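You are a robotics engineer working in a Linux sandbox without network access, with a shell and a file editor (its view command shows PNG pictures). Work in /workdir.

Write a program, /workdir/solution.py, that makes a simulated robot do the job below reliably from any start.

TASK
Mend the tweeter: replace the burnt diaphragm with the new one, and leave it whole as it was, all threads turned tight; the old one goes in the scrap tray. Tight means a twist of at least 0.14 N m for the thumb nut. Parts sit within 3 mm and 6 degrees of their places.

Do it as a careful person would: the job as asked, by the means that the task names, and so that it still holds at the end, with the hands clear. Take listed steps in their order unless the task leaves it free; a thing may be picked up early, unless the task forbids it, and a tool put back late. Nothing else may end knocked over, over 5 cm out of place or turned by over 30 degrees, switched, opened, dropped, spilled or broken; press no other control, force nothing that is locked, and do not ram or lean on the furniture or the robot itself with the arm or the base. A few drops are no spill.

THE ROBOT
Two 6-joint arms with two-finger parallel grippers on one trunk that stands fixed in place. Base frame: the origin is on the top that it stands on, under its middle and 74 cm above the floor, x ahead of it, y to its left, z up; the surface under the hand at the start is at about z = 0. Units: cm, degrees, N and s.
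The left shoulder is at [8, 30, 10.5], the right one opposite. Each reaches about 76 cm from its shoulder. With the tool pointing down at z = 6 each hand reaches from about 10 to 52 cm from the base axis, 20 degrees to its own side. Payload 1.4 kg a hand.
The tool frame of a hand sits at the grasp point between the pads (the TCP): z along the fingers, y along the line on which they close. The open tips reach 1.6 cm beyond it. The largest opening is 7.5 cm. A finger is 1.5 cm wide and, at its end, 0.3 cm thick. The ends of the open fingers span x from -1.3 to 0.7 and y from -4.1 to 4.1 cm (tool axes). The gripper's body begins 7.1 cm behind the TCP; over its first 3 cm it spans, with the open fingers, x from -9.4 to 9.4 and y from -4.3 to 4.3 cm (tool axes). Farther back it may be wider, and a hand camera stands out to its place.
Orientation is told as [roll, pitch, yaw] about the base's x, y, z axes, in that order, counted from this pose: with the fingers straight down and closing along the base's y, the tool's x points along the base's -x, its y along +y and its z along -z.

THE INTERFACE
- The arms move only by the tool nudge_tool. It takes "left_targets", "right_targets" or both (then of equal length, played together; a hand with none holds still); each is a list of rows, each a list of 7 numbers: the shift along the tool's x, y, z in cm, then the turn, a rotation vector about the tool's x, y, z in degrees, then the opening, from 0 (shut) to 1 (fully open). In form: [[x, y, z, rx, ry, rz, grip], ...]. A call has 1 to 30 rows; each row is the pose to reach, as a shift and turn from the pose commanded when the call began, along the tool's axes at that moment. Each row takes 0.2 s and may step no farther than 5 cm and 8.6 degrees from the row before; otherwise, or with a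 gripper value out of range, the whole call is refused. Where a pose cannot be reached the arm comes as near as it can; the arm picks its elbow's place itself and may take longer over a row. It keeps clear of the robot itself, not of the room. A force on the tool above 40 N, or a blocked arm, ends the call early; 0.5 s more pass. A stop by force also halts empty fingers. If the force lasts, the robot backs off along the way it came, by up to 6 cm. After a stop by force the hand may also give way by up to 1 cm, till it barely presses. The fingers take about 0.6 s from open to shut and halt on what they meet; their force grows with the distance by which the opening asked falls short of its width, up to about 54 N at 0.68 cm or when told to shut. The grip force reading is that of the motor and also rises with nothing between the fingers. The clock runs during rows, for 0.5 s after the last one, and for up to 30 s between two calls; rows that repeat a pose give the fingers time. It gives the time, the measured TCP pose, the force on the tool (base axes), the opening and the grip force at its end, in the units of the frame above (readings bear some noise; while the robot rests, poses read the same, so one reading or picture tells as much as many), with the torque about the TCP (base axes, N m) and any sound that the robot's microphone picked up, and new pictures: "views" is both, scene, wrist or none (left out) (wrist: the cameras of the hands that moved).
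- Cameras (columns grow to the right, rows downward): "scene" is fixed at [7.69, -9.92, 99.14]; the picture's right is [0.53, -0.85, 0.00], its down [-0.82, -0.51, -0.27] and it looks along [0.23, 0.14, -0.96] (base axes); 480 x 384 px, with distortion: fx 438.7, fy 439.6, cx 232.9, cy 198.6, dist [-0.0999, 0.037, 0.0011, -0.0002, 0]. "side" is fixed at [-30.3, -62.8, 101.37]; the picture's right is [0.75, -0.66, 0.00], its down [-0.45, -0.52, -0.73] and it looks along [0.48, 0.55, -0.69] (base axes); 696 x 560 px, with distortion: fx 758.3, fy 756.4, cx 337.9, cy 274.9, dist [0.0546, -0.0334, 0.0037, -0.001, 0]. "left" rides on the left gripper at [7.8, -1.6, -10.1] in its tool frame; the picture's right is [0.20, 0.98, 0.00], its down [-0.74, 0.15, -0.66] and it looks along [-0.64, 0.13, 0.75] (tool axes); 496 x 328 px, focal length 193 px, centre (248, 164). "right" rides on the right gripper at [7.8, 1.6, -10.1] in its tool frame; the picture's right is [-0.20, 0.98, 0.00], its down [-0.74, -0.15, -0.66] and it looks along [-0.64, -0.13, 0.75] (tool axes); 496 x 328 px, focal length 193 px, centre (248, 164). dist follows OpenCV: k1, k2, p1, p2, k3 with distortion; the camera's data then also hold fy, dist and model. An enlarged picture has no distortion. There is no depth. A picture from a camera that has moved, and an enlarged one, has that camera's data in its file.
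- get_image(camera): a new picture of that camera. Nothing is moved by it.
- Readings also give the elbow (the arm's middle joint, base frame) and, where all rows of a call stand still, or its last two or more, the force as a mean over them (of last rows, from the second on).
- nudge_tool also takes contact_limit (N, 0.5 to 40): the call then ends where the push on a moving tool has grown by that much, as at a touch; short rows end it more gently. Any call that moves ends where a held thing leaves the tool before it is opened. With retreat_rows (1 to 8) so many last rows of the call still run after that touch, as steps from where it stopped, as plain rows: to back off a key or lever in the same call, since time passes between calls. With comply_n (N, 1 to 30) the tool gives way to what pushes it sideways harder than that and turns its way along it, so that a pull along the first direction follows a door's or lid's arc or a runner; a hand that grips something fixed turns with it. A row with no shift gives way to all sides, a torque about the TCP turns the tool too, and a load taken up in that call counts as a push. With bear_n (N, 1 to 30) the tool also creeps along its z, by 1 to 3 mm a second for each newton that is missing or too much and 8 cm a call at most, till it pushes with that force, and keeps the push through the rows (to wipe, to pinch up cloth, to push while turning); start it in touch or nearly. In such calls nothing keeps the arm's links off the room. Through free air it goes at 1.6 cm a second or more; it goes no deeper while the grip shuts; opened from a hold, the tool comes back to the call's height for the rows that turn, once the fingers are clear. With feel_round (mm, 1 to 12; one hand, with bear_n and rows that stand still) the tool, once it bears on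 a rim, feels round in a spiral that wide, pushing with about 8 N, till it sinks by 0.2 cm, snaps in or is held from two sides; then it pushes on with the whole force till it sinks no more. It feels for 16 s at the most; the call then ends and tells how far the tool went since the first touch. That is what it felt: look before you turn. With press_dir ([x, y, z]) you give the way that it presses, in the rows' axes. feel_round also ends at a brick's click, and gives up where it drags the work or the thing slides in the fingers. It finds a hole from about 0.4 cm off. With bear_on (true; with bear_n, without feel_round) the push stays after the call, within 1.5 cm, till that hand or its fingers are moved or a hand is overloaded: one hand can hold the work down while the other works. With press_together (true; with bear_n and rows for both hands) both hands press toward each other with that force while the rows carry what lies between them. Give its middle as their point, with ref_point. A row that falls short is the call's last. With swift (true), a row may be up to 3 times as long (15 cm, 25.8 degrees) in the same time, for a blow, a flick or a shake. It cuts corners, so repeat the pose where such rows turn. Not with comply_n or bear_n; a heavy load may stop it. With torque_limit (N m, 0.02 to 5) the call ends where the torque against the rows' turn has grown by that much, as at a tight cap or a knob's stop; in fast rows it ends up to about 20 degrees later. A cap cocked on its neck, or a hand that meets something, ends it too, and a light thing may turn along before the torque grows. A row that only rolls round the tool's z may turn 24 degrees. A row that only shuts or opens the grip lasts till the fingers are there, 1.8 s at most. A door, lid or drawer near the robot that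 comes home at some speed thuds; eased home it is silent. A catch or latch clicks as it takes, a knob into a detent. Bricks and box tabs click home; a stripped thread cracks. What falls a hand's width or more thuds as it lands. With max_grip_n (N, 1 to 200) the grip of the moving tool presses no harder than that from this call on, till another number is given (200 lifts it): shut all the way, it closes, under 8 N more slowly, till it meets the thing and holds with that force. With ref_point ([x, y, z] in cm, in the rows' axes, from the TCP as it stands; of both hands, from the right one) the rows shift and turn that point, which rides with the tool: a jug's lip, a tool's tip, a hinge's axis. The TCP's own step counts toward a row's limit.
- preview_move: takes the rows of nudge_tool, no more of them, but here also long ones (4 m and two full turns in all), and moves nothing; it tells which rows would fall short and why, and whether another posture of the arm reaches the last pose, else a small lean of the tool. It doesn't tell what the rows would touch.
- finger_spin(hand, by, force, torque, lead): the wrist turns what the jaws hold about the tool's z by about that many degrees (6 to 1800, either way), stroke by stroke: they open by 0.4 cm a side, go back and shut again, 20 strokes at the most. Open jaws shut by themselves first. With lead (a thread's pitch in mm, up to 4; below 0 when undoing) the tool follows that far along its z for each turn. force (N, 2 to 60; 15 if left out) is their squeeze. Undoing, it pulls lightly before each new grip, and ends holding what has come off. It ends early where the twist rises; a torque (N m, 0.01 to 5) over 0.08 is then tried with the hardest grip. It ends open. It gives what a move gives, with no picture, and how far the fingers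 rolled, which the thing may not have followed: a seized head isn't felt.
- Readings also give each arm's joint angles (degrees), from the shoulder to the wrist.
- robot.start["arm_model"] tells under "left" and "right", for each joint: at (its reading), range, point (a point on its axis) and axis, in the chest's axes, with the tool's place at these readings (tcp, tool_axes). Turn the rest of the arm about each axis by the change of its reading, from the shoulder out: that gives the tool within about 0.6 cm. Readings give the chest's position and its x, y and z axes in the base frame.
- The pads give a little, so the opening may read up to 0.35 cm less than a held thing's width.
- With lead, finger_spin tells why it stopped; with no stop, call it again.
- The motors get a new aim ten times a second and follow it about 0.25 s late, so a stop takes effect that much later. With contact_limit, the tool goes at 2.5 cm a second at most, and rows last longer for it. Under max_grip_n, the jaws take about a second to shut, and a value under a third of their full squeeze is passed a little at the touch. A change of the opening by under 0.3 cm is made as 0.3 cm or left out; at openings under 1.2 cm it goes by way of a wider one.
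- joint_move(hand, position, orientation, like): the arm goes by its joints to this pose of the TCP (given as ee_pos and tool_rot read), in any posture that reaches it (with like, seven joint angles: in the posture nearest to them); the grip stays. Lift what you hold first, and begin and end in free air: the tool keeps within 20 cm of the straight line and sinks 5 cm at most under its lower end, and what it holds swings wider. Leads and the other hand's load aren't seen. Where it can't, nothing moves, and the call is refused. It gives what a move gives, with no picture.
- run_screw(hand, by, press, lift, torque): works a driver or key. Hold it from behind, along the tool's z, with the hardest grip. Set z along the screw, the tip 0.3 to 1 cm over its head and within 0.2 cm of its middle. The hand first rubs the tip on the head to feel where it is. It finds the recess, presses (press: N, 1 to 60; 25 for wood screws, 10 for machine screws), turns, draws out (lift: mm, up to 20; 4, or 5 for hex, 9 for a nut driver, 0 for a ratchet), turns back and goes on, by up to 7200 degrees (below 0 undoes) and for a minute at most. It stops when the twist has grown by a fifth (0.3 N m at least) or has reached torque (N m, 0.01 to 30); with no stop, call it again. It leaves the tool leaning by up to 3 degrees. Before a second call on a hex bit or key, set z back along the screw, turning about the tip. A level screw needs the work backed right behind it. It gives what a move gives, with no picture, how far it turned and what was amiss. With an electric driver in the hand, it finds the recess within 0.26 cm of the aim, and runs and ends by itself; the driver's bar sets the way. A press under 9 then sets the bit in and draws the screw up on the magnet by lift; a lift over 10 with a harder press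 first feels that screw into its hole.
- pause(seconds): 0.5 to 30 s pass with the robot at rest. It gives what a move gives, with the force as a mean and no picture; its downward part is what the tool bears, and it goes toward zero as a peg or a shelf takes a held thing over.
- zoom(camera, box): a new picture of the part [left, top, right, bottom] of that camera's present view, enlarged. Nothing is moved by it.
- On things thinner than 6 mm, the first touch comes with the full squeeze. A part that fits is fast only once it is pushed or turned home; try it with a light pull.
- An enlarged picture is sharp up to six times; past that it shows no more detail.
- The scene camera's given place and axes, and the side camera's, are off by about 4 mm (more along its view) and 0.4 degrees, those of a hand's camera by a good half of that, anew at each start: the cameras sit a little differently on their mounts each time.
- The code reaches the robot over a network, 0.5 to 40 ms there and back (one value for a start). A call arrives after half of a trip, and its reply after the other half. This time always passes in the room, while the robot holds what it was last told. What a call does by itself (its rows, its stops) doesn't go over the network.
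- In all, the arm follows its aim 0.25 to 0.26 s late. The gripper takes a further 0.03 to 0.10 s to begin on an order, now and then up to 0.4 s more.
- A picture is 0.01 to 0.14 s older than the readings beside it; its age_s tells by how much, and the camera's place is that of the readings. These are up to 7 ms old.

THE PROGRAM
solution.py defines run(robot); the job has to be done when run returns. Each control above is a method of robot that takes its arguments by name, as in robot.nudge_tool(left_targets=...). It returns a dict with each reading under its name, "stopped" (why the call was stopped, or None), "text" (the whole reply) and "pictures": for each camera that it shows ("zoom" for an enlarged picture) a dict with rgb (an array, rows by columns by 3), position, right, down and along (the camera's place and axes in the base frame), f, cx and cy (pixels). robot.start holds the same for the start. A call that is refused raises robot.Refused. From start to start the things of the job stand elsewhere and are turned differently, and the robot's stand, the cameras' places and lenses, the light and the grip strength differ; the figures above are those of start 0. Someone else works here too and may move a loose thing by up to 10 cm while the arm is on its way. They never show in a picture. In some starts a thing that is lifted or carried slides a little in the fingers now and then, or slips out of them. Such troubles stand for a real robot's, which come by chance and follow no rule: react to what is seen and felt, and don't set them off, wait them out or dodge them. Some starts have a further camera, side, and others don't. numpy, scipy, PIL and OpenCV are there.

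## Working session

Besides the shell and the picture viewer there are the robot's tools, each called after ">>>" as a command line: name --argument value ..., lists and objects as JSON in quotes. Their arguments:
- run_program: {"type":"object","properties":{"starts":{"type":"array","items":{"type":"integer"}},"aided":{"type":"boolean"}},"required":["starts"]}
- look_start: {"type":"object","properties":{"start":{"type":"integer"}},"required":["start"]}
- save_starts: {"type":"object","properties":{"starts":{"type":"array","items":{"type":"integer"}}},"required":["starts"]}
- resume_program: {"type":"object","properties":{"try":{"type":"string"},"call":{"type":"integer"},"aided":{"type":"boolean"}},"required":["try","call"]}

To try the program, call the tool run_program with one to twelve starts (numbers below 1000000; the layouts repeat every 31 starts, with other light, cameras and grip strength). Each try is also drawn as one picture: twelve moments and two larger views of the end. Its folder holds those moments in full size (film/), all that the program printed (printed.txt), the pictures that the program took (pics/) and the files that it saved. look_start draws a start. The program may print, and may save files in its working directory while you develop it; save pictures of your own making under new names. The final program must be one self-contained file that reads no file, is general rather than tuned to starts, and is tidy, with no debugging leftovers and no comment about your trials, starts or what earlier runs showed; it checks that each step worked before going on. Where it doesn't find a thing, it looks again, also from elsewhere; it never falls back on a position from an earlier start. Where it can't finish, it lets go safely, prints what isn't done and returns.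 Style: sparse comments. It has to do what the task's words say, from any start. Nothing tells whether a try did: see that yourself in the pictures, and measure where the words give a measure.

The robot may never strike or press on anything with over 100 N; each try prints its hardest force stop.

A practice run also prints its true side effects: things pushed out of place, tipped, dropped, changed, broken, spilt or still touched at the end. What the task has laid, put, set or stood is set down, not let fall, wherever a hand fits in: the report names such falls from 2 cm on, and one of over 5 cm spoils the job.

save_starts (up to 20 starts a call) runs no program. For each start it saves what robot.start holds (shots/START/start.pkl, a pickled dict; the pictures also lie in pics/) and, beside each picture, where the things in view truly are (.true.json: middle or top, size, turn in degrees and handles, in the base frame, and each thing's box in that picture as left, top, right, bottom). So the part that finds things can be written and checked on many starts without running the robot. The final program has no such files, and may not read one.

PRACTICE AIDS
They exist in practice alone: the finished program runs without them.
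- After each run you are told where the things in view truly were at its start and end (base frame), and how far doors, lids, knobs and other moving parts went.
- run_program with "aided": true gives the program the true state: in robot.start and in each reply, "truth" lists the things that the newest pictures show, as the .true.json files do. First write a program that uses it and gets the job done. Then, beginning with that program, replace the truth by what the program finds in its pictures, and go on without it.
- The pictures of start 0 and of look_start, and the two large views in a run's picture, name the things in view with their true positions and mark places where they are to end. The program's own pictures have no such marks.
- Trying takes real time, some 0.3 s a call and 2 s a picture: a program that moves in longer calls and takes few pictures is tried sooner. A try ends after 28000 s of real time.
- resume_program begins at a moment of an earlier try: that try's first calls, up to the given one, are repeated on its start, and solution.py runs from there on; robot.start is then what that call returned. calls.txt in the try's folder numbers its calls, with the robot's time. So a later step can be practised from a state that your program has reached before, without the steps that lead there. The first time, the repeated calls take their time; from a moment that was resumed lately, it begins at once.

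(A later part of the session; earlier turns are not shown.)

```bash
cd /workdir; cat > t.py <<'E'
from ed import *
sub('g_hands', "if tilt_of(T) > 5 or part.misses:", "if tilt_of(T) > 5:")
E
python t.py; cat exp/drop.py; cat exp/guard.py; cat final.sh; sed -n 1,140p src/c_arm.py
```

```text
DROPS=dict(p=0.4,most=4,tr=.4,tw=0,names=('nut','cover','diaphragm'))
_travel=Bench.travel
_D=dict(n=0,rng=None,seen=set())
def travel(self,arm,goal):
    if _D['rng'] is None: _D['rng']=np.random.default_rng(int(abs(sum(self.rig.robot.start['left_ee_pos'])*1000+sum(self.rig.robot.start['right_ee_pos'])*37000))+DROPS.get('seed',0))
    rng=_D['rng']; part=arm.load
    key=(part.name,self.new.mounted) if part else None
    if part is None or key in _D['seen'] or _D['n']>=DROPS['most'] or not any(n in part.name for n in DROPS['names']): return _travel(self,arm,goal)
    _D['seen'].add(key)
    if rng.random()>DROPS['p']: return _travel(self,arm,goal)
    path=route(arm,goal,self.room(arm.gap,arm.load),2.5)
    k=int(rng.integers(0,max(1,min(len(path)-3,13))))
    _D['n']+=1; log('R DROP',part.name,k,len(path),(path[k]@part.held)[:3,3]-self.tweeter[:3,3])
    p=path[:k+3]; w=min(7.5,part.width+1.0)
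    try: arm.follow(p+[p[-1]]*6,[0]*k+[w]*3+[0])
    finally: side_shot(self.rig,self.tweeter[:3,3]+[0,0,3],16,'drop')
    log('R NODROP'); return _travel(self,arm,goal)
Bench.travel=travel
_r2=run
def run(robot):
    import builtins
    P=builtins.print; out=[]
    globals()['print']=lambda *a,**k:(P(*a,**k) if 'file' in k else out.append(str(a[0])))
    _r2(robot); P(len(out)-1,'troubles;',out[-1][:100])

_adv=Job.advance
def advance(self):
    rng=_D['rng']
    if rng is not None and self.located and self.tray is not None and all(p.pose is not None for p in self.parts):
        u=rng.random()
        if u<DROPS.get('tw',0) and 'tw' not in _D['seen']:
            _D['seen'].add('tw'); a=rng.uniform(0,7); d=rng.uniform(2,8)
            T=moved(self.tweeter,[d*np.cos(a),d*np.sin(a),0,0,0,rng.uniform(-15,15)]); log('R DROP fake tweeter',between(self.tweeter,T))
            for p in self.parts:
                if p.mounted: p.pose=T@inv(self.tweeter)@p.pose
            self.tweeter=T
        if not self.cover.mounted and not self.scrapped and 'tr' not in _D['seen']:
            _D['seen'].add('tr')
            if rng.random()<DROPS.get('tr',0):
                a=rng.uniform(0,7); d=rng.uniform(4,10); self.tray=moved(self.tray,[d*np.cos(a),d*np.sin(a),0,0,0,rng.uniform(-20,20)]); log('R DROP fake tray',d*np.cos(a),d*np.sin(a))
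    return _adv(self)
Job.advance=advance
_run=run
def run(robot):
    try: _run(robot)
    except Exception as e:
        import traceback; log('R CRASH',traceback.format_exc()); print('CRASH',repr(e)[:80])
#!/bin/bash
cd /workdir; cat src/a_geo.py src/b_vis.py src/c_arm.py src/d_move.py src/e_parts.py src/f_bench.py src/g_hands.py src/h_job.py | grep -v '#DEV$' > solution.py; python3 -m py_compile solution.py
python3 lint.py


# ---------------------------------------------------------------- arms

MOUNTS = {'left': pose([7.83, -1.62, -10.07], turn([-34.345, -27.975, 74.704])),
          'right': pose([7.82, 1.62, -10.07], turn([-29.494, -36.257, 96.824]))}
OPEN = 7.5


class Rig:
    """The robot with its latest readings."""

    def __init__(self, robot):
        self.robot = robot
        self.state = robot.start
        self.lenses = {name: View(picture) for name, picture in robot.start['pictures'].items()}

    def call(self, name, **args):
        try:
            self.state = getattr(self.robot, name)(**args)
        except self.robot.Refused as refusal:
            raise Trouble(f'a move was refused: {refusal}') from refusal
        dev_call(self, name, args)  #DEV
        return self.state

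    def picture(self, camera):
        return View(self.robot.get_image(camera=camera)['pictures'][camera])

    def enlarge(self, camera, points):
        """An enlarged picture that holds these points of the camera's frame."""
        lens = self.lenses[camera]
        uv = np.clip(lens.pixels(np.asarray(points, float)), 0, lens.size)
        size = lens.size * np.clip(((uv.max(0) - uv.min(0)) / lens.size).max(), 1 / 6, 0.98)
        corner = np.clip((uv.max(0) + uv.min(0) - size) / 2, 0, lens.size - size)
        box = [int(k) for k in (*corner, *(corner + size))]
        return View(self.robot.zoom(camera=camera, box=box)['pictures']['zoom'])


class FixedCamera:
    def __init__(self, rig, name, arms):
        self.rig, self.name, self.arms = rig, name, arms

    def look(self, points=None):
        """A picture of these points, the arms marked as hiding what lies behind them."""
        view = (self.rig.picture(self.name) if points is None
                else self.rig.enlarge(self.name, apply(inv(self.rig.lenses[self.name].pose), points)))
        for arm in self.arms:
            T, _, joints = arm.chain.links(arm.joints)
            balls = [np.r_[around(joint, 6.5, 3.5), around(joint, 3.5, 6.5)] for joint in joints]
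            for a, b in zip(balls, [*balls[1:], apply(T, hand_points(OPEN))]):
                view.hide(apply(inv(view.pose), np.r_[a, b]))
        return view


class Arm:
    """One arm. Its poses are true ones: the readings, corrected by what its camera has seen."""

    def __init__(self, rig, side):
        self.rig, self.side = rig, side
        self.chain = Chain(rig.robot.start, side)
        self.mount = MOUNTS[side]
        self.state, self.reading = None, None
        self.bias = (rig.lenses[side].pose @ inv(self.mount))[:3, 3] - self.value('ee_pos')
        self.opening = OPEN
        self.sightings = []
        self.error = np.zeros(9)
        self.rest = np.zeros(6)
        self.calibrated = False
        self.load, self.grip = None, 0.0

    def value(self, name):
        return np.array(self.rig.state[f'{self.side}_{name}'], float)

    @property
    def gap(self):
        return float(self.value('finger_gap'))

    @property
    def joints(self):
        return self.value('joint angles')[Chain.USED]

    @property
    def read(self):
        if self.state is not self.rig.state:
            roll, pitch, yaw = self.value('tool_rot')
            R = turn([0, 0, yaw]) @ turn([0, pitch, 0]) @ turn([roll, 0, 0]) @ downward(0)
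            self.state, self.reading = self.rig.state, pose(self.value('ee_pos') + self.bias, R)
        return self.reading

    def modelled(self, q, error):
        """True minus read pose, from the joints' zero errors and a shift of the arm's foot."""
        miss = between(self.chain.forward(q)[0], self.chain.forward(q + error[:6])[0])
        return miss + np.r_[error[6:], 0, 0, 0]

    def offset(self, q):
        miss = self.modelled(q, self.error)
        if self.sightings:
            apart = (q - self.sightings[-1][0]) / [15, 15, 15, 20, 20, 70]
            miss = miss + self.rest * np.exp(-apart @ apart)
        return miss

    @property
    def pose(self):
        return moved(self.read, self.offset(self.joints))

    @property
    def eye(self):
        return self.pose @ self.mount

    def learn(self, true):
        """Take in a true pose that was seen at the present readings."""
        q, miss = self.joints, between(self.read, true)
        self.sightings = [s for s in self.sightings if np.abs(s[0] - q).max() > 4] + [(q, miss)]
        weight = 1 / np.array([0.1, 0.1, 0.1, 0.35, 0.35, 0.3])
        for _ in range(2):
            rows = [np.diag(1 / np.array([1.5, 1.2, 1.2, 2.5, 2.5, 3, 0.6, 0.6, 0.4]))]
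            sides = [-rows[0] @ self.error]
            for at, seen in self.sightings:
                J = self.chain.forward(at + self.error[:6])[1]
                rows.append(weight[:, None] * np.c_[J, np.eye(6)[:, :3]])
                sides.append(weight * (seen - self.modelled(at, self.error)))
            self.error = self.error + np.linalg.lstsq(np.vstack(rows), np.concatenate(sides), rcond=None)[0]
        self.rest = miss - self.modelled(q, self.error)

    def joints_for(self, T):
        q = self.chain.solve(moved(T, -self.error[6:]))
        return None if q is None else q - self.error[:6]

    def slack(self, T):
        return self.chain.slack(self.joints_for(T))

    def pose_for(self, q):
        return moved(self.chain.forward(q + self.error[:6])[0], self.error[6:])

    def reading_for(self, T):
        q = self.joints_for(T)
        return moved(T, -self.offset(self.joints if q is None else q))

    def bearing(self, point):
        dx, dy = point[:2] - self.chain.foot
```

```bash
cd /workdir; ./mk.sh; timeout 550 python mock.py 0 7 13 2>&1 | tail -8; rm -f s[0-9][0-9][0-9]_*.jpg s[0-9][0-9][0-9]_*.pkl log.txt cp_s_*.pkl; echo "DROPS.update(p=0.3,most=3,tr=.3,tw=0.0,seed=5)" > exp/n.py; ./mk.sh exp/drop.py exp/n.py
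```

```text
0 The tweeter is mended.;    short 0 t 406 cpu 30 l10 r10 l10 l10 l10 l10 r10 ['[ -6.45 -11.5    1.2 ]'] [['-112.00', '77.00']]
7 The tweeter is mended.;    short 0 t 381 cpu 26 l10 r10 l10 l10 l10 l10 l10 ['[-5.2  12.25  1.2 ]'] [['-84.00', '84.00']]
13 The tweeter is mended.;    short 0 t 380 cpu 24 l10 l15 l10 l10 l10 l10 l10 ['[-7.7 11.   1.2]'] []
```

>>> run_program --starts '[240,241,242,243,244,245,247,250,252,255,257,261]'

```text
start 240: the program ran to its end; ended at 600 s after 348 calls; force stops 0; side effects: none; picture: runs/037_start240/film.png
truly, at the start (base frame, cm): new diaphragm middle [24.9, 7.3, 2.1], turned -138.0 degrees; back cover middle [37.0, 7.5, 8.5], turned -90.0 degrees; thumb nut middle [33.9, 3.5, 9.6], turned -90.0 degrees; thumb nut middle [40.8, 7.5, 9.6], turned -90.0 degrees; thumb nut middle [33.9, 11.5, 9.6], turned -90.0 degrees; scrap tray top [40.2, -14.0, 1.5], turned -93.0 degrees; scrap tray middle [40.2, -14.0, 2.4], turned -93.0 degrees; tweeter magnet middle [36.2, 7.5, 5.6], turned -90.0 degrees; brown job board middle [35.7, 7.5, 1.0], turned -90.0 degrees; tweeter leaflet middle [61.9, 7.5, 13.3], turned -91.0 degrees
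truly, at the end (base frame, cm): new diaphragm middle [25.4, 6.6, 2.1], turned -38.0 degrees; back cover middle [29.0, 17.2, 2.9], turned -84.0 degrees; thumb nut middle [28.1, -0.2, 1.8], turned -101.0 degrees; thumb nut middle [42.3, 11.1, 1.8], turned -45.0 degrees; thumb nut middle [38.3, 18.1, 1.8], turned -36.0 degrees; burnt diaphragm middle [41.6, -14.5, 2.5], turned -65.0 degrees; scrap tray top [40.2, -14.0, 1.5], turned -93.0 degrees; valve carton middle [21.2, -85.8, 1.2], turned -10.0 degrees; brown mailer left inner wall middle [9.7, -95.7, 0.2], turned to -0.0 degrees (shut 90.0, open 0.0)
truly, parts that move: brown mailer left inner wall turns from 90 (shut) to 0 (open) degrees: -0 at the start, -0 to -0 on the way, -0 at the end
13 troubles; Not done: the new diaphragm is not in place; the back cover is not in place; the thumb nut 1 is not

start 241: the program ran to its end; ended at 987 s after 612 calls; force stops 0; side effects: none; picture: runs/037_start241/film.png
truly, at the start (base frame, cm): new diaphragm middle [45.7, 22.3, 2.1], turned 175.0 degrees; back cover middle [37.0, 7.5, 8.5], turned -90.0 degrees; thumb nut middle [33.9, 3.5, 9.6], turned -90.0 degrees; thumb nut middle [40.8, 7.5, 9.6], turned -90.0 degrees; thumb nut middle [33.9, 11.5, 9.6], turned -90.0 degrees; scrap tray top [40.2, -14.0, 1.5], turned -93.0 degrees; scrap tray middle [40.2, -14.0, 2.4], turned -93.0 degrees; tweeter magnet middle [36.2, 7.5, 5.6], turned -90.0 degrees; brown job board middle [35.7, 7.5, 1.0], turned -90.0 degrees; tweeter leaflet middle [61.7, 5.0, 13.3], turned -89.0 degrees
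truly, at the end (base frame, cm): back cover middle [37.0, 7.5, 8.5], turned -90.0 degrees; thumb nut middle [27.8, 0.0, 1.8], turned -144.0 degrees; thumb nut middle [40.8, 7.5, 9.6], turned -58.0 degrees; thumb nut middle [35.2, 20.3, 1.8], turned 7.0 degrees; burnt diaphragm middle [40.8, -14.2, 2.5], turned -69.0 degrees; scrap tray top [40.2, -14.0, 1.5], turned -93.0 degrees; valve carton middle [21.2, -85.8, 1.2], turned -10.0 degrees; brown mailer left inner wall middle [9.7, -95.7, 0.2], turned to -0.0 degrees (shut 90.0, open 0.0)
truly, parts that move: brown mailer left inner wall turns from 90 (shut) to 0 (open) degrees: -0 at the start, -0 to -0 on the way, -0 at the end
13 troubles; Not done: the thumb nut 2 is not tight; the thumb nut 3 is not tight

start 242: the program ran to its end; ended at 1107 s after 711 calls; force stops 0; side effects: none; picture: runs/037_start242/film.png
truly, at the start (base frame, cm): new diaphragm middle [37.6, 20.9, 2.1], turned -74.0 degrees; back cover middle [37.0, 7.5, 8.5], turned -90.0 degrees; thumb nut middle [33.9, 3.5, 9.6], turned -90.0 degrees; thumb nut middle [40.8, 7.5, 9.6], turned -90.0 degrees; thumb nut middle [33.9, 11.5, 9.6], turned -90.0 degrees; scrap tray top [40.2, -14.0, 1.5], turned -93.0 degrees; scrap tray middle [40.2, -14.0, 2.4], turned -93.0 degrees; tweeter magnet middle [36.2, 7.5, 5.6], turned -90.0 degrees; brown job board middle [35.7, 7.5, 1.0], turned -90.0 degrees; tweeter leaflet middle [62.0, 6.3, 13.3], turned -93.0 degrees
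truly, at the end (base frame, cm): back cover middle [37.0, 7.5, 8.5], turned -90.0 degrees; thumb nut middle [33.9, 3.5, 9.6], turned 165.0 degrees; thumb nut middle [40.8, 7.5, 9.6], turned -100.0 degrees; thumb nut middle [33.9, 11.5, 9.6], turned -96.0 degrees; burnt diaphragm middle [41.0, -14.1, 2.5], turned -179.0 degrees; scrap tray top [40.2, -14.0, 1.5], turned -93.0 degrees; valve carton middle [21.2, -85.8, 1.2], turned -10.0 degrees; brown mailer left inner wall middle [9.7, -95.7, 0.2], turned to -0.0 degrees (shut 90.0, open 0.0)
truly, parts that move: brown mailer left inner wall turns from 90 (shut) to 0 (open) degrees: -0 at the start, -0 to -0 on the way, -0 at the end
4 troubles; The tweeter is mended.

start 243: the program ran to its end; ended at 1056 s after 660 calls; force stops 0; side effects: none; picture: runs/037_start243/film.png
truly, at the start (base frame, cm): new diaphragm middle [32.1, 26.2, 2.2], turned 167.0 degrees; back cover middle [32.0, 2.5, 8.5], turned -90.0 degrees; thumb nut middle [28.9, -1.5, 9.6], turned -90.0 degrees; thumb nut middle [35.8, 2.5, 9.6], turned -90.0 degrees; thumb nut middle [28.9, 6.5, 9.6], turned -90.0 degrees; scrap tray top [35.2, -19.0, 1.5], turned -93.0 degrees; scrap tray middle [35.2, -19.0, 2.4], turned -93.0 degrees; tweeter magnet middle [31.2, 2.5, 5.6], turned -90.0 degrees; brown job board middle [30.7, 2.5, 1.0], turned -90.0 degrees; tweeter leaflet middle [57.2, 1.6, 13.3], turned -92.0 degrees
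truly, at the end (base frame, cm): new diaphragm middle [31.2, 2.6, 7.1], turned 174.0 degrees; back cover middle [32.0, 2.5, 8.5], turned -91.0 degrees; thumb nut middle [28.9, -1.5, 9.6], turned -170.0 degrees; thumb nut middle [35.8, 2.5, 9.6], turned -43.0 degrees; thumb nut middle [28.9, 6.5, 9.6], turned -161.0 degrees; burnt diaphragm middle [36.3, -19.2, 2.5], turned -30.0 degrees; scrap tray top [35.2, -19.0, 1.5], turned -93.0 degrees; valve carton middle [16.2, -90.8, 1.2], turned -10.0 degrees; scrap tray middle [35.2, -19.0, 2.4], turned -93.0 degrees
2 troubles; The tweeter is mended.

start 244: the program ran to its end; ended at 1058 s after 643 calls; force stops 0; side effects: none; picture: runs/037_start244/film.png
truly, at the start (base frame, cm): new diaphragm middle [40.3, 10.4, 2.2], turned -115.0 degrees; back cover middle [32.0, -7.5, 8.5], turned -90.0 degrees; thumb nut middle [28.9, -11.5, 9.6], turned -90.0 degrees; thumb nut middle [35.8, -7.5, 9.6], turned -90.0 degrees; thumb nut middle [28.9, -3.5, 9.6], turned -90.0 degrees; scrap tray top [35.2, -29.0, 1.5], turned -93.0 degrees; scrap tray middle [35.2, -29.0, 2.4], turned -93.0 degrees; tweeter magnet middle [31.2, -7.5, 5.6], turned -90.0 degrees; brown job board middle [30.7, -7.5, 1.0], turned -90.0 degrees; tweeter leaflet middle [57.9, -7.5, 13.3], turned -90.0 degrees
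truly, at the end (base frame, cm): new diaphragm middle [31.3, -7.6, 7.1], turned -146.0 degrees; back cover middle [32.1, -7.5, 8.5], turned -90.0 degrees; thumb nut middle [28.9, -11.5, 9.6], turned -33.0 degrees; thumb nut middle [35.8, -7.5, 9.6], turned -148.0 degrees; thumb nut middle [28.9, -3.5, 9.6], turned -138.0 degrees; burnt diaphragm middle [35.8, -28.9, 2.5], turned -92.0 degrees; scrap tray top [35.2, -29.0, 1.5], turned -93.0 degrees; scrap tray middle [35.2, -29.0, 2.4], turned -93.0 degrees
3 troubles; The tweeter is mended.

start 245: the program ran to its end; ended at 1124 s after 702 calls; force stops 0; side effects: none; picture: runs/037_start245/film.png
truly, at the start (base frame, cm): new diaphragm middle [32.3, 11.1, 2.1], turned 95.0 degrees; back cover middle [32.0, -2.5, 8.5], turned -90.0 degrees; thumb nut middle [28.9, -6.5, 9.6], turned -90.0 degrees; thumb nut middle [35.8, -2.5, 9.6], turned -90.0 degrees; thumb nut middle [28.9, 1.5, 9.6], turned -90.0 degrees; scrap tray top [35.2, -24.0, 1.5], turned -93.0 degrees; scrap tray middle [35.2, -24.0, 2.4], turned -93.0 degrees; tweeter magnet middle [31.2, -2.5, 5.6], turned -90.0 degrees; brown job board middle [30.7, -2.5, 1.0], turned -90.0 degrees; tweeter leaflet middle [56.7, -2.6, 13.3], turned -92.0 degrees
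truly, at the end (base frame, cm): new diaphragm middle [31.2, -2.5, 7.1], turned 69.0 degrees; back cover middle [32.0, -2.5, 8.5], turned -90.0 degrees; thumb nut middle [28.9, -6.5, 9.6], turned -160.0 degrees; thumb nut middle [35.8, -2.5, 9.6], turned 148.0 degrees; thumb nut middle [28.9, 1.5, 9.6], turned -89.0 degrees; burnt diaphragm middle [35.8, -24.1, 2.5], turned 162.0 degrees; scrap tray top [35.2, -24.0, 1.5], turned -93.0 degrees; scrap tray middle [35.2, -24.0, 2.4], turned -93.0 degrees; valve carton middle [16.2, -95.8, 1.2], turned -10.0 degrees
5 troubles; The tweeter is mended.

start 247: the program ran to its end; ended at 820 s after 507 calls; force stops 0; side effects: none; picture: runs/037_start247/film.png
truly, at the start (base frame, cm): new diaphragm middle [27.1, 20.5, 2.1], turned -51.0 degrees; back cover middle [37.0, 7.5, 8.5], turned -90.0 degrees; thumb nut middle [33.9, 3.5, 9.6], turned -90.0 degrees; thumb nut middle [40.8, 7.5, 9.6], turned -90.0 degrees; thumb nut middle [33.9, 11.5, 9.6], turned -90.0 degrees; scrap tray top [40.2, -14.0, 1.5], turned -93.0 degrees; scrap tray middle [40.2, -14.0, 2.4], turned -93.0 degrees; tweeter magnet middle [36.2, 7.5, 5.6], turned -90.0 degrees; brown job board middle [35.7, 7.5, 1.0], turned -90.0 degrees; tweeter leaflet middle [61.8, 7.0, 13.3], turned -92.0 degrees
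truly, at the end (base frame, cm): back cover middle [37.0, 7.5, 8.5], turned -90.0 degrees; thumb nut middle [25.1, 14.3, 1.8], turned -48.0 degrees; thumb nut middle [40.9, 21.3, 1.8], turned -99.0 degrees; thumb nut middle [29.3, 11.6, 1.8], turned 19.0 degrees; burnt diaphragm middle [40.5, -14.1, 2.5], turned -126.0 degrees; scrap tray top [40.2, -14.0, 1.5], turned -93.0 degrees; valve carton middle [21.2, -85.8, 1.2], turned -10.0 degrees; brown mailer left inner wall middle [9.7, -95.7, 0.2], turned to -0.0 degrees (shut 90.0, open 0.0)
truly, parts that move: brown mailer left inner wall turns from 90 (shut) to 0 (open) degrees: -0 at the start, -0 to -0 on the way, -0 at the end
13 troubles; Not done: the thumb nut 1 is not tight; the thumb nut 2 is not tight; the thumb nut 3 is not tight

start 250: the program ran to its end; ended at 347 s after 218 calls; force stops 0; side effects: none; picture: runs/037_start250/film.png
truly, at the start (base frame, cm): new diaphragm middle [27.7, 14.0, 2.1], turned 91.0 degrees; back cover middle [32.0, -2.5, 8.5], turned -90.0 degrees; thumb nut middle [28.9, -6.5, 9.6], turned -90.0 degrees; thumb nut middle [35.8, -2.5, 9.6], turned -90.0 degrees; thumb nut middle [28.9, 1.5, 9.6], turned -90.0 degrees; scrap tray top [35.2, -24.0, 1.5], turned -93.0 degrees; scrap tray middle [35.2, -24.0, 2.4], turned -93.0 degrees; tweeter magnet middle [31.2, -2.5, 5.6], turned -90.0 degrees; tweeter leaflet middle [56.9, -4.2, 13.3], turned -90.0 degrees; brown job board middle [30.7, -2.5, 1.0], turned -90.0 degrees
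truly, at the end (base frame, cm): new diaphragm middle [27.7, 14.0, 2.1], turned 91.0 degrees; back cover middle [32.0, -2.5, 8.5], turned -90.0 degrees; thumb nut middle [29.0, -12.3, 1.8], turned -40.0 degrees; thumb nut middle [35.8, -2.5, 9.6], turned -90.0 degrees; thumb nut middle [28.9, 1.5, 9.6], turned -90.0 degrees; scrap tray top [35.2, -24.0, 1.5], turned -93.0 degrees; scrap tray middle [35.2, -24.0, 2.4], turned -93.0 degrees; valve carton middle [16.2, -95.8, 1.2], turned -10.0 degrees
13 troubles; Not done: the burnt diaphragm is not in the scrap tray; the new diaphragm is not in place; the thumb

start 252: the program ran to its end; ended at 1104 s after 725 calls; force stops 0; side effects: none; picture: runs/037_start252/film.png
truly, at the start (base frame, cm): new diaphragm middle [34.2, 13.9, 2.1], turned -29.0 degrees; back cover middle [37.0, -7.5, 8.5], turned -90.0 degrees; thumb nut middle [33.9, -11.5, 9.6], turned -90.0 degrees; thumb nut middle [40.8, -7.5, 9.6], turned -90.0 degrees; thumb nut middle [33.9, -3.5, 9.6], turned -90.0 degrees; scrap tray top [40.2, -29.0, 1.5], turned -93.0 degrees; scrap tray middle [40.2, -29.0, 2.4], turned -93.0 degrees; tweeter magnet middle [36.2, -7.5, 5.6], turned -90.0 degrees; brown job board middle [35.7, -7.5, 1.0], turned -90.0 degrees; tweeter leaflet middle [62.1, -6.6, 13.3], turned -88.0 degrees
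truly, at the end (base frame, cm): back cover middle [37.1, -7.5, 8.5], turned -90.0 degrees; thumb nut middle [33.9, -11.5, 9.6], turned -155.0 degrees; thumb nut middle [40.8, -7.5, 9.6], turned -145.0 degrees; thumb nut middle [33.9, -3.5, 9.6], turned -149.0 degrees; burnt diaphragm middle [40.6, -28.5, 2.5], turned -87.0 degrees; scrap tray top [40.2, -29.0, 1.5], turned -93.0 degrees; scrap tray middle [40.2, -29.0, 2.4], turned -93.0 degrees; valve carton middle [21.2, -100.8, 1.2], turned -10.0 degrees
3 troubles; The tweeter is mended.

start 255: the program ran to its end; ended at 1045 s after 642 calls; force stops 0; side effects: none; picture: runs/037_start255/film.png
truly, at the start (base frame, cm): new diaphragm middle [38.8, 14.9, 2.1], turned 95.0 degrees; back cover middle [32.0, 2.5, 8.5], turned -90.0 degrees; thumb nut middle [28.9, -1.5, 9.6], turned -90.0 degrees; thumb nut middle [35.8, 2.5, 9.6], turned -90.0 degrees; thumb nut middle [28.9, 6.5, 9.6], turned -90.0 degrees; scrap tray top [35.2, -19.0, 1.5], turned -93.0 degrees; scrap tray middle [35.2, -19.0, 2.4], turned -93.0 degrees; tweeter leaflet middle [56.7, 5.7, 13.3], turned -90.0 degrees; tweeter magnet middle [31.2, 2.5, 5.6], turned -90.0 degrees; brown job board middle [30.7, 2.5, 1.0], turned -90.0 degrees
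truly, at the end (base frame, cm): new diaphragm middle [31.3, 2.6, 7.1], turned 118.0 degrees; back cover middle [32.1, 2.5, 8.5], turned -90.0 degrees; thumb nut middle [28.9, -1.5, 9.6], turned -45.0 degrees; thumb nut middle [35.8, 2.5, 9.6], turned -109.0 degrees; thumb nut middle [28.9, 6.5, 9.6], turned 85.0 degrees; burnt diaphragm middle [35.8, -19.1, 2.5], turned -78.0 degrees; scrap tray top [35.2, -19.0, 1.5], turned -93.0 degrees; valve carton middle [16.2, -90.8, 1.2], turned -10.0 degrees; scrap tray middle [35.2, -19.0, 2.4], turned -93.0 degrees
3 troubles; The tweeter is mended.

start 257: the program ran to its end; ended at 997 s after 620 calls; force stops 0; side effects: none; picture: runs/037_start257/film.png
truly, at the start (base frame, cm): new diaphragm middle [25.1, 17.0, 2.1], turned -34.0 degrees; back cover middle [32.0, 2.5, 8.5], turned -90.0 degrees; thumb nut middle [28.9, -1.5, 9.6], turned -90.0 degrees; thumb nut middle [35.8, 2.5, 9.6], turned -90.0 degrees; thumb nut middle [28.9, 6.5, 9.6], turned -90.0 degrees; scrap tray top [35.2, -19.0, 1.5], turned -93.0 degrees; scrap tray middle [35.2, -19.0, 2.4], turned -93.0 degrees; tweeter magnet middle [31.2, 2.5, 5.6], turned -90.0 degrees; brown job board middle [30.7, 2.5, 1.0], turned -90.0 degrees; tweeter leaflet middle [57.0, -0.3, 13.3], turned -88.0 degrees
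truly, at the end (base frame, cm): back cover middle [32.0, 2.5, 8.5], turned -90.0 degrees; thumb nut middle [28.9, -1.5, 9.6], turned 14.0 degrees; thumb nut middle [35.8, 2.5, 9.6], turned -158.0 degrees; thumb nut middle [28.9, 6.5, 9.6], turned 72.0 degrees; burnt diaphragm middle [35.9, -19.1, 2.5], turned -69.0 degrees; scrap tray top [35.2, -19.0, 1.5], turned -93.0 degrees; valve carton middle [16.2, -90.8, 1.2], turned -10.0 degrees; scrap tray middle [35.2, -19.0, 2.4], turned -93.0 degrees
1 troubles; The tweeter is mended.

start 261: the program ran to its end; ended at 961 s after 640 calls; force stops 0; side effects: none; picture: runs/037_start261/film.png
truly, at the start (base frame, cm): new diaphragm middle [40.1, 39.7, 2.1], turned 12.0 degrees; back cover middle [32.0, 12.5, 8.5], turned -90.0 degrees; thumb nut middle [28.9, 8.5, 9.6], turned -90.0 degrees; thumb nut middle [35.8, 12.5, 9.6], turned -90.0 degrees; thumb nut middle [28.9, 16.5, 9.6], turned -90.0 degrees; scrap tray top [35.2, -9.0, 1.5], turned -93.0 degrees; tweeter magnet middle [31.2, 12.5, 5.6], turned -90.0 degrees; brown job board middle [30.7, 12.5, 1.0], turned -90.0 degrees; tweeter leaflet middle [57.9, 13.1, 13.3], turned -90.0 degrees; scrap tray middle [35.2, -9.0, 2.4], turned -93.0 degrees
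truly, at the end (base frame, cm): back cover middle [32.1, 12.5, 8.5], turned -90.0 degrees; thumb nut middle [28.9, 8.5, 9.6], turned 157.0 degrees; thumb nut middle [35.8, 12.5, 9.6], turned -146.0 degrees; thumb nut middle [28.9, 16.5, 9.6], turned -149.0 degrees; burnt diaphragm middle [35.8, -9.1, 2.5], turned -94.0 degrees; scrap tray top [35.2, -9.0, 1.5], turned -93.0 degrees; valve carton middle [16.2, -80.8, 1.2], turned -10.0 degrees; brown mailer left inner wall middle [4.7, -90.7, 0.2], turned to -0.0 degrees (shut 90.0, open 0.0); brown mailer left wall top middle [4.7, -93.8, 0.2], turned to -0.0 degrees (shut 90.0, open 0.0); brown mailer left lid wing middle [20.7, -99.0, 0.2], turned to 0.0 degrees (shut 90.0, open 0.0); brown mailer left outer wall middle [4.7, -97.0, 0.2], turned to -0.0 degrees (shut 90.0, open 0.0)
truly, parts that move: brown mailer left lid wing turns from 90 (shut) to 0 (open) degrees: 0 at the start, 0 to 0 on the way, 0 at the end; brown mailer left inner wall turns from 90 (shut) to 0 (open) degrees: -0 at the start, -0 to -0 on the way, -0 at the end; brown mailer left wall top turns from 90 (shut) to 0 (open) degrees: -0 at the start, -0 to -0 on the way, -0 at the end; brown mailer left outer wall turns from 90 (shut) to 0 (open) degrees: -0 at the start, -0 to -0 on the way, -0 at the end
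1 troubles; The tweeter is mended.
```

```bash
cd /workdir; for s in 240 241 247 250; do echo == $s; ./sh.sh 037_$s "R " 120 | grep -E "R (DROP|TROUBLE|find|flipped|push|CRASH)" | awk '{k=$0; sub(/^\[[^]]*\] /,"",k); if(k!=p) print; p=k}' | tail -n +2 | head -16; done
```

```text
== 240
[195 388s] R DROP thumb nut 1 9 21 [ 6.3 3.84 11.63]
[199 396s] R TROUBLE the thumb nut 1 slipped out of the fingers
[209 410s] R find thumb nut 1 0.56 [43.88 11.36 1.86] 2.01 s043_find
[212 414s] R find thumb nut 1 0.86 [43.46 12.17 3.34] 72.29 s045_find
[270 488s] R DROP new diaphragm 6 13 [-5.74 -0.79 10.55]
[274 497s] R TROUBLE the new diaphragm slipped out of the fingers
[284 512s] R find new diaphragm 0.99 [26.88 6.68 2.54] 0.39 s073_find
[285 512s] R flipped 179.72
[286 513s] R TROUBLE the new diaphragm lies upside down
[290 520s] R find new diaphragm 0.97 [26.93 6.66 2.52] 0.66 s075_find
[291 520s] R flipped 179.73
[292 521s] R TROUBLE the new diaphragm lies upside down
[296 528s] R find new diaphragm 0.98 [26.93 6.69 2.53] 0.70 s077_find
[297 528s] R flipped 179.77
[298 529s] R TROUBLE the new diaphragm lies upside down
[302 536s] R find new diaphragm 0.98 [26.99 6.74 2.53] 0.73 s079_find
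== 241
[206 399s] R DROP back cover 1 15 [ 0.05 0.02 11.7 ]
[210 404s] R TROUBLE the back cover slipped out of the fingers
[219 417s] R find back cover 0.97 [35.71 7.26 8.8 ] 0.34 s050_find
[253 460s] R DROP burnt diaphragm 10 18 [ 4.75 -15.96 11.18]
[257 470s] R TROUBLE the burnt diaphragm slipped out of the fingers
[268 488s] R find burnt diaphragm 1.00 [ 41. -11.45 2.71] 1.54 s069_find
[281 509s] R find burnt diaphragm 1.00 [ 40.08 -12.83 2.64] 1.40 s072_find
[483 775s] R DROP thumb nut 2 7 12 [-1.4 5.02 12.5 ]
[487 782s] R TROUBLE the thumb nut 2 slipped out of the fingers
[491 785s] R find thumb nut 2 0.11 [35.99 9.02 9.8 ] 55.71 s140_find
[498 796s] R find thumb nut 2 1.00 [41.06 18.8 1.62] 175.67 s145_find
[503 807s] R TROUBLE the thumb nut 2 is not where it was
[507 814s] R find thumb nut 2 1.00 [41.06 18.81 1.69] 174.95 s148_find
[512 826s] R TROUBLE the thumb nut 2 is not where it was
[516 831s] R find thumb nut 2 0.99 [41.15 18.86 1.76] 175.50 s151_find
[521 840s] R TROUBLE the thumb nut 2 is not where it was
== 247
[74 138s] R DROP thumb nut 2 6 32 [-6.59 3.97 11.82]
[78 145s] R TROUBLE the thumb nut 2 slipped out of the fingers
[88 159s] R find thumb nut 2 0.92 [30.19 10.75 2.02] 1.13 s029_find
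[201 393s] R DROP thumb nut 1 4 22 [ 4.48 0.86 11.49]
[205 401s] R TROUBLE the thumb nut 1 slipped out of the fingers
[215 415s] R find thumb nut 1 0.96 [42.08 20.47 1.86] 90.12 s048_find
[241 449s] R TROUBLE the thumb nut 1 is not where it was
[246 459s] R find thumb nut 1 0.95 [37.58 21.27 1.89] 2.55 s058_find
[269 486s] R DROP fake tray -3.99 -5.85
[282 511s] R DROP burnt diaphragm 2 22 [-0.01 0.04 11.09]
[286 520s] R TROUBLE the burnt diaphragm slipped out of the fingers
[297 536s] R find burnt diaphragm 1.00 [36.89 6.79 7.55] 0.98 s077_find
[427 678s] R TROUBLE the thumb nut 1 slipped out of the fingers
[437 692s] R find thumb nut 1 0.99 [41.7 20.57 1.59] 176.34 s127_find
[442 704s] R TROUBLE the thumb nut 1 is not where it was
[446 708s] R find thumb nut 1 0.96 [41.77 20.64 1.63] 175.93 s130_find
== 250
[82 158s] R DROP thumb nut 3 9 42 [-0.32 -7.6 11.57]
[86 166s] R TROUBLE the thumb nut 3 slipped out of the fingers
[96 180s] R find thumb nut 3 0.92 [ 28.4 -12.16 1.77] 176.22 s029_find
[106 195s] R TROUBLE the hand is blocked
```

```bash
cd /workdir; ./lg.sh 037_241 494 513 150 | grep -v "patches\|checkpoint\|pause"; echo; ./lg.sh 037_250 96 130 150 | grep -v "patches\|checkpoint\|pause" | head -40
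```

```text
[498 796s]find nut 2 1.00 [41.06 18.8 1.62] 175.67 s145_find
[499 796s]exam nut 2 0.96 [-0. 0.01 0.02 -1.32 -0.57 -0.12] s146_ex
[500 798s]plan nut 2 left -30 90.00
[503 807s]exam nut 2 0.00 [ 2.28 0.83 0. -0. 0. -0. ] s147_ex
[503 807s]TROUBLE the nut 2 is not where it was
[507 814s]find nut 2 1.00 [41.06 18.81 1.69] 174.95 s148_find
[508 814s]exam nut 2 0.95 [-0.01 0.02 0.04 -0.76 -1.21 -0.02] s149_ex
[509 816s]plan nut 2 left -30 90.00
[512 826s]exam nut 2 0.00 [2.26 0.73 0. 0. 0. 0. ] s150_ex
[512 826s]TROUBLE the nut 2 is not where it was

[96 180s]find nut 3 0.92 [ 28.4 -12.16 1.77] 176.22 s029_find
[97 180s]exam nut 3 0.90 [-0.03 -0.02 0.04 -0.24 -0.09 -0.04] s030_ex
[98 182s]plan nut 3 right -20 -60.00
[101 190s]exam nut 3 0.97 [ 0.26 -0.25 -1.16 -5.41 -5.01 0.05] s031_ex
[103 193s]exam nut 3 0.78 [-0.08 0.03 0.35 -0.29 0.68 -0.01] s032_ex
[106 195s]TROUBLE the hand is blocked
[108 198s]plan nut 3 right -20 -45.00
[111 204s]exam nut 3 0.95 [ 0.04 0.13 -0.17 1.38 -0.92 0.28] s033_ex
[113 206s]exam nut 3 0.79 [-0.11 0.02 0.27 -0.79 0.89 -0.21] s034_ex
[116 209s]TROUBLE the hand is blocked
[118 211s]plan nut 3 right -20 -52.50
[121 218s]exam nut 3 0.90 [ 0.11 -0.1 -0.35 0.87 -0.87 0.2 ] s035_ex
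[123 220s]exam nut 3 0.81 [-0.05 -0. 0.35 -0.42 0.01 -0.01] s036_ex
[126 222s]TROUBLE the hand is blocked
[128 224s]plan nut 3 right -20 -52.50
```

```bash
cd /workdir; python pk.py 3 400 037_241:146,147 037_247:129 037_250:30,31,32; ./sh.sh 037_250 "s032_ex" 150 | head -7; ./sh.sh 037_241 "s146_ex" 150 | head -8
```

```text
[103 193s] R exam thumb nut 3 0.78 [-0.08 0.03 0.35 -0.29 0.68 -0.01] s032_ex
[104 194s] . r {'contact_limit': 18} p [ 29.68 -12.6 3.32] [ 0.5 23.8 -23.5] F [6.6, 0.8, 7.9] gap 3.19 0.00 
[105 195s] . r {'contact_limit': 18} p [ 29.62 -12.62 3.17] [ 1. 23.6 -23.2] F [9.4, -0.6, 18.6] gap 3.19 0.10 
[106 195s] . r p [ 29.66 -12.58 3.32] [ 0.7 24.1 -23.5] F [1.7, -1.6, 8.5] gap 3.20 0.10 
[106 195s] R TROUBLE the hand is blocked
[107 197s] . r p [ 29.68 -12.6 5.26] [ 0.5 23.7 -23.2] F [0.2, -0.4, -0.5] gap 3.20 0.00 
[108 198s] R plan thumb nut 3 right -20 -45.00
[499 796s] R exam thumb nut 2 0.96 [-0. 0.01 0.02 -1.32 -0.57 -0.12] s146_ex
[500 798s] R plan thumb nut 2 left -30 90.00
[501 802s] . l p [41.55 20.42 10.44] [ -0.5 -8.8 -74.5] F [-0.9, 0.8, 0.8] gap 3.20 0.00 
[501 802s] travel left 23 [41.24 19.35 7.43] 10.42
[502 807s] . l p [41.91 19.3 7.32] [ 1.4 29.8 70.8] F [-3.4, 0.1, 0.4] gap 3.20 0.10 
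[503 807s] R exam thumb nut 2 0.00 [ 2.28 0.83 0. -0. 0. -0. ] s147_ex
[503 807s] R TROUBLE the thumb nut 2 is not where it was
[504 808s] . l p [41.87 19.28 9.69] [ 1.5 29.8 71.3] F [-0.6, -0.3, -1.0] gap 3.20 0.00 
```

View /workdir/v/a.jpg

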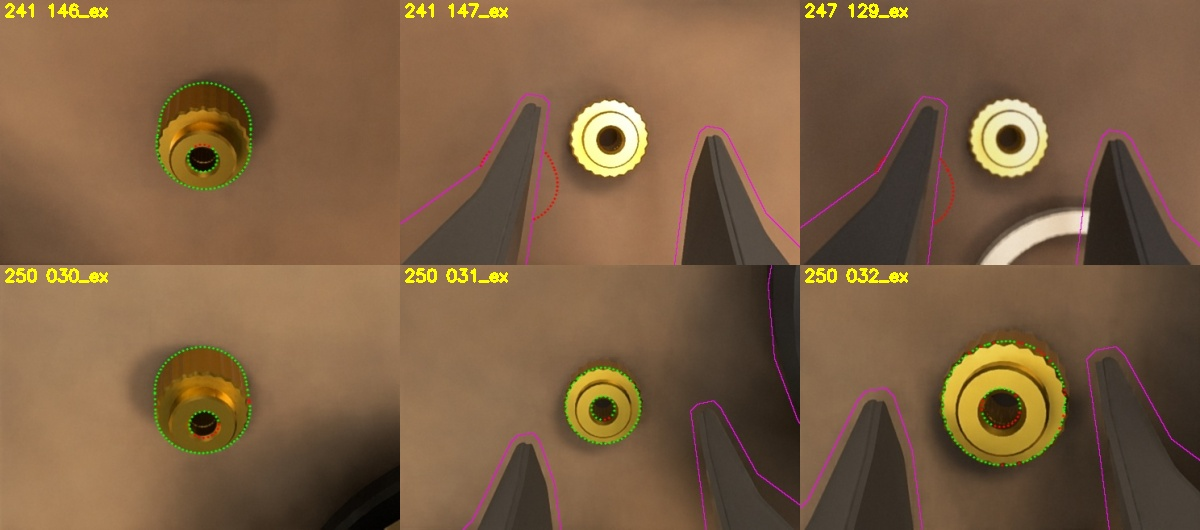

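```bash
cd /workdir; cat > t.py <<'E'
import glob,re
for f in sorted(glob.glob('runs/02[1-7]_*/log.txt')+glob.glob('runs/037_*/log.txt')):
    tilt={}; cur=None; out=[]
    for l in open(f):
        m=re.search(r'R find (thumb nut \d) (\S+) \[.*\] (\S+)',l)
        if m and float(m[2])>.55: tilt[m[1]]=float(m[3])
        m=re.search(r'R plan (thumb nut \d) \w+ (\S+)',l)
        if m:
            cur=None
            if tilt.get(m[1],0)>45: cur=[int(tilt[m[1]]),int(m[2]),[]]; out.append(cur)
        if cur:
            m=re.search(r'R exam thumb nut \d (\S+) \[\s*(\S+)\s+(\S+)\s+(\S+)',l)
            if m: cur[2].append(m[4])
            if 'TROUBLE' in l: cur[2].append('T:'+l.split()[-1]); cur=None
            m=re.search(r'R spot thumb nut \d \[.*\] (\S+)',l)
            if m and cur: cur[2].append('->'+m[1][:-3]); cur=None; tilt={}
    if out: print(f[5:17],[f'{a}@{b} '+' '.join(c) for a,b,c in out][:4])
E
python t.py
```

```text
023_start129 ['55@-10 -0.1 -0.01 0.16 T:was', '56@-10 -0.07 0.02 0.14 ->0']
023_start136 ['90@40 0.01 -0.11 -0.17 T:was', '91@40 0.01 -0.14 -0.29 T:was', '89@40 0.15 0.01 -0.29 T:was', '90@40 0.04 -0.14 0.02 T:was']
023_start141 ['177@40 0.59 T:was', '176@-30 0. T:was', '176@40 -0.16 0.07 -0.03 ->109', '90@-30 0.09 -0.12 -0.1 ->18']
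023_start147 ['92@0 0.51 T:was', '176@-10 -0.21 0.23 -0.05 ->125', '174@40 -0.06 0.02 -0.04 ->109', '90@10 -0.07 0.01 0.04 ->51']
023_start149 ['89@30 -0.2 -0.04 -0.07 ->32']
023_start153 ['71@30 -0.07 -0.01 -0.19 T:blocked', '71@30 0.14 0.16 -0.23 -0.09 T:was', '176@40 -0.17 0.05 -0.01 ->110', '90@40 -0.27 -0.08 0.01 ->23']
037_start241 ['175@-30 0. T:was', '174@-30 0. T:was', '175@-30 0. T:was', '176@-30 0. T:was']
037_start244 ['89@30 -0.29 -0.08 -0.14 0.02 ->31']
037_start247 ['90@40 -0.06 -0.07 -0.25 0.01 ->0', '176@-30 0. T:was', '175@-30 0. T:was', '176@-30 0. T:was']
037_start250 ['176@-20 -1.16 0.35 T:blocked', '176@-20 -0.17 0.27 T:blocked', '176@-20 -0.35 0.35 T:blocked', '176@-20 -0.33 0.29 T:blocked']
```

```bash
cd /workdir; cp -r src src_v4; cat > t.py <<'E'
from ed import *
sub('g_hands', "for lean in LOW_LEANS if toppled(part.pose) else LEANS:", "for lean in part.leans():")
sub('g_hands', '''                merit = merits.max() - (lean / (40 if toppled(part.pose) else 18)) ** 2 - upturned(part.pose) * lean / 4
''', '''                merit = merits.max() - (lean / (40 if toppled(part.pose) else 18)) ** 2
                merit -= lean / 4 if part is self.cover and upturned(part.pose) else 0
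''')
sub('e_parts', '''    def poised(self, T, yaw):''', '''    def leans(self):
        """Leans of the hand for taking it. Seen from straight above, a flat face glares."""
        if not toppled(self.pose):
            return LEANS
        return LOW_LEANS[2:] if upturned(self.pose) and not self.ears else LOW_LEANS

    def poised(self, T, yaw):''')
sub('g_hands', '''    def height(self, arm, T):''', '''    def tippings(self, arm, middle):
        """Each lean and way of the hand that take the held diaphragm's middle round the tweeter's edge."""
        empty, laden = self.room(arm.gap), self.room(arm.gap, arm.load)
        arc = [[5.6, 0, PLATE_Z] + turn([0, angle, 0]) @ [2.35, 0, 0.45] for angle in np.linspace(0, TIPPING, 10)]
        for lean, heading, side in product((20, 15, 25, 10, 30), (60, 45, 75, 30, 90), (1, -1)):
            frame = self.tweeter @ upright([0, 0, 0], side * heading)
            path = [frame @ pose(point, downward(0, lean)) @ pose(-middle) for point in arc]
            path = [raised(path[0], 1.5), *path, frame @ pose((1.5, 0, 0)) @ inv(frame) @ path[-1]]
            if laden(path[0]) > 0.3 and all(empty(G) > 0.3 and arm.slack(G) > 3 for G in path[::-2]):
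                yield lean, path

    def tip_over(self, arm):
        """Turn the held diaphragm between the fingers by resting its rim on the tweeter's edge."""
        part = arm.load
        middle = apply(part.held, [0, 0, 0.45])
        lean, path = next(self.tippings(arm, middle), [None] * 2)
        part.misses += 1
        if path is None:
            raise Trouble(f'there is no room to turn the {part.name} over')
        log('R tip', arm.side, lean, path[0][:3, 3] - self.tweeter[:3, 3], path[-1][:3, 3] - self.tweeter[:3, 3])  #DEV
        self.hover(arm, path[0], 2)
        self.register(arm)
        arm.settle(path[0], 0.1, 1.0)
        arm.fingers(0, max_grip_n=8)
        arm.follow([*path[:-1], path[-2], path[-2]], contact_limit=15)
        side_shot(self.rig, arm.pose[:3, 3], 9, 'tip'); snap(arm.look(), 'tip')  #DEV
        arm.fingers(0, max_grip_n=part.force)
        arm.settle(path[-1], 0.5, 2)
        part.held = pose(middle, turn([0, lean + TIPPING, 0])) @ pose((0, 0, -0.45))
        self.in_hand(arm)

    def height(self, arm, T):''')
sub('g_hands', "STANDOFF = 4.5\n", "STANDOFF = 4.5\nTIPPING = 65\n")
sub('h_job', '''            part.lose(part.pose)
            raise Trouble('the new diaphragm lies upside down')
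''', '''            self.tip_over(self.take(part))
''')
E
python t.py; sed -n '/^def downward/,/^def /p;/^def upright/,/^def /p' src/a_geo.py; sed -n '/    def in_hand/,$p' src/f_bench.py | tail -8; ls runs/037_start240/cp* runs/037_start241/cp* runs/037_start247/cp* runs/037_start250/cp* | tr '\n' ' ' | sed 's/runs.037_start//g; s/cp_s_//g; s/.pkl//g'
cat > t2.py <<'E'
exec(compile(open('solution.py').read(),'s','exec'))
job,_,_=Unpick(open('runs/031_start153/cp_s_441.pkl','rb')).load()
part=job.new; P=part.pose
print(job.plan(part))
G=part.grasp(P,0,30)
part.held=inv(G)@P; part.pose=None
T0=job.tweeter
for c in [(36.2,-7.5),(31.2,-7.5),(31.2,2.5),(36.2,2.5),(31.2,12.5),(36.2,12.5)]:
 T=upright([*c,0],heading_of(T0))
 for p in job.parts:
   if p.pose is not None: p.pose=T@inv(job.tweeter)@p.pose
 job.tray=T@inv(job.tweeter)@job.tray; job.tweeter=T; job.far_edge=c[0]+13.5
 for arm in job.arms:
  arm.load=part; arm.rig.state={arm.side+'_finger_gap':5.7}
  print(c,arm.side,[(l,round(yaw_of(p[0]))) for l,p in job.tippings(arm,apply(part.held,[0,0,.45]))][:8])
E
./mk.sh; python t2.py
```

```text
def upright(p, yaw=0.0):
    return pose(p, turn([0, 0, yaw]))


def downward(yaw, lean=0.0):
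def downward(yaw, lean=0.0):
    """Tool axes with the fingers down, leant forward about the closing line."""
    return turn([0, 0, yaw]) @ turn([0, -lean, 0]) @ np.diag([-1.0, 1, -1])


def yaw_of(T):
        for reach, spread in ((0, [0.15, 0.15, 0.15, 3, 3, 3]), (0.8, [0.5, 0.5, 0.5, 12, 12, 12])):
            T = arm.pose @ part.held
            view = arm.look(around(apply(T, part.pivot), part.radius + 0.2 + reach, 0.7), at_load=True)
            seen, share = view.match(part.shape, [T], part.material, reach, spread, part.pivot, 0.25 + reach / 4)
            log('R inhand', part.name, share, between(T @ pose(part.pivot), seen @ pose(part.pivot)), snap(view, 'held', part.name, arm.mount, part.held))  #DEV
            if share > 0.6:
                part.held = inv(arm.pose) @ seen
                return
240/139 240/202 240/214 240/236 240/260 240/27 240/277 240/286 240/288 240/292 240/294 240/298 240/300 240/304 240/306 240/310 240/312 240/316 240/318 240/322 240/324 240/328 240/33 240/330 240/334 240/336 240/340 240/342 240/346 240/83 241/130 241/195 241/212 241/221 241/243 241/260 241/27 241/271 241/279 241/284 241/305 241/33 241/341 241/380 241/419 241/473 241/489 241/500 241/505 241/509 241/514 241/518 241/523 241/527 241/532 241/536 241/541 241/545 241/567 241/571 241/576 241/580 241/585 241/589 241/594 241/598 241/603 241/607 241/80 247/150 247/208 247/217 247/243 247/248 247/269 247/27 247/289 247/299 247/329 247/33 247/369 247/415 247/430 247/439 247/444 247/448 247/453 247/457 247/462 247/466 247/471 247/475 247/480 247/484 247/489 247/493 247/498 247/502 247/81 247/90 250/108 250/118 250/128 250/138 250/148 250/158 250/168 250/178 250/188 250/198 250/208 250/25 250/31 250/89 250/98 (<__main__.Arm object at 0x7f3ab29f8b90>, 40, np.float64(41.45353697510582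))
(36.2, -7.5) left []
(36.2, -7.5) right [(20, 60), (20, -60), (20, 45), (20, -45), (20, 75), (20, -75), (20, 30), (20, -30)]
(31.2, -7.5) left [(20, 45), (20, 30), (15, 60), (15, 45), (15, 30), (25, 30), (25, -30), (25, -90)]
(31.2, -7.5) right [(20, 60), (20, -60), (20, 45), (20, -45), (20, 75), (20, -75), (20, 30), (20, -30)]
(31.2, 2.5) left [(20, 60), (20, -60), (20, 45), (20, -45), (20, -75), (20, 30), (20, -30), (20, -90)]
(31.2, 2.5) right [(20, 60), (20, -60), (20, 45), (20, -45), (20, 75), (20, 30), (20, -30), (20, 90)]
(36.2, 2.5) left [(20, 60), (20, -60), (20, 45), (20, -45), (20, 75), (20, -75), (20, 30), (20, -30)]
(36.2, 2.5) right [(20, -45), (20, -30), (15, -60), (15, -45), (15, -30), (25, 30), (25, -30), (25, 90)]
(31.2, 12.5) left [(20, 60), (20, -60), (20, 45), (20, -45), (20, 75), (20, -75), (20, 30), (20, -30)]
(31.2, 12.5) right []
(36.2, 12.5) left [(20, 60), (20, -60), (20, 45), (20, -45), (20, 75), (20, -75), (20, 30), (20, -30)]
(36.2, 12.5) right []
```

```bash
cd /workdir; python - <<'E'
from ed import *
sub('h_job', "self.tip_over(self.take(part))", "self.tip_over(self.take(part, self.home(part)))")
E
echo STEPS=4 > exp/n.py; ./blob.sh runs/037_start240/cp_s_277.pkl; ./mk.sh exp/blob.py exp/short.py exp/n.py
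```

```text
(no output)
```

>>> resume_program --try "037_start240" --call 277

```text
start 240: the program ran to its end; ended at 604 s after 83 calls; force stops 0; side effects: none; picture: runs/038_start240/film.png
truly, at the start (base frame, cm): new diaphragm middle [24.9, 7.3, 2.1], turned -138.0 degrees; back cover middle [37.0, 7.5, 8.5], turned -90.0 degrees; thumb nut middle [33.9, 3.5, 9.6], turned -90.0 degrees; thumb nut middle [40.8, 7.5, 9.6], turned -90.0 degrees; thumb nut middle [33.9, 11.5, 9.6], turned -90.0 degrees; scrap tray top [40.2, -14.0, 1.5], turned -93.0 degrees; scrap tray middle [40.2, -14.0, 2.4], turned -93.0 degrees; tweeter magnet middle [36.2, 7.5, 5.6], turned -90.0 degrees; brown job board middle [35.7, 7.5, 1.0], turned -90.0 degrees; tweeter leaflet middle [61.9, 7.5, 13.3], turned -91.0 degrees
truly, at the end (base frame, cm): new diaphragm middle [36.2, 7.5, 7.1], turned -87.0 degrees; back cover middle [29.0, 17.2, 2.9], turned -84.0 degrees; thumb nut middle [28.1, -0.2, 1.8], turned -101.0 degrees; thumb nut middle [42.3, 11.1, 1.8], turned -45.0 degrees; thumb nut middle [38.3, 18.1, 1.8], turned -36.0 degrees; burnt diaphragm middle [41.6, -14.5, 2.5], turned -65.0 degrees; scrap tray top [40.2, -14.0, 1.5], turned -93.0 degrees; valve carton middle [21.2, -85.8, 1.2], turned -10.0 degrees; brown mailer left inner wall middle [9.7, -95.7, 0.2], turned to -0.0 degrees (shut 90.0, open 0.0)
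truly, parts that move: brown mailer left inner wall turns from 90 (shut) to 0 (open) degrees: -0 at the start, -0 to -0 on the way, -0 at the end
Not done: the back cover is not in place; the thumb nut 1 is not tight; the thumb nut 2 is not tight; the thumb nut 3 is not tight
```

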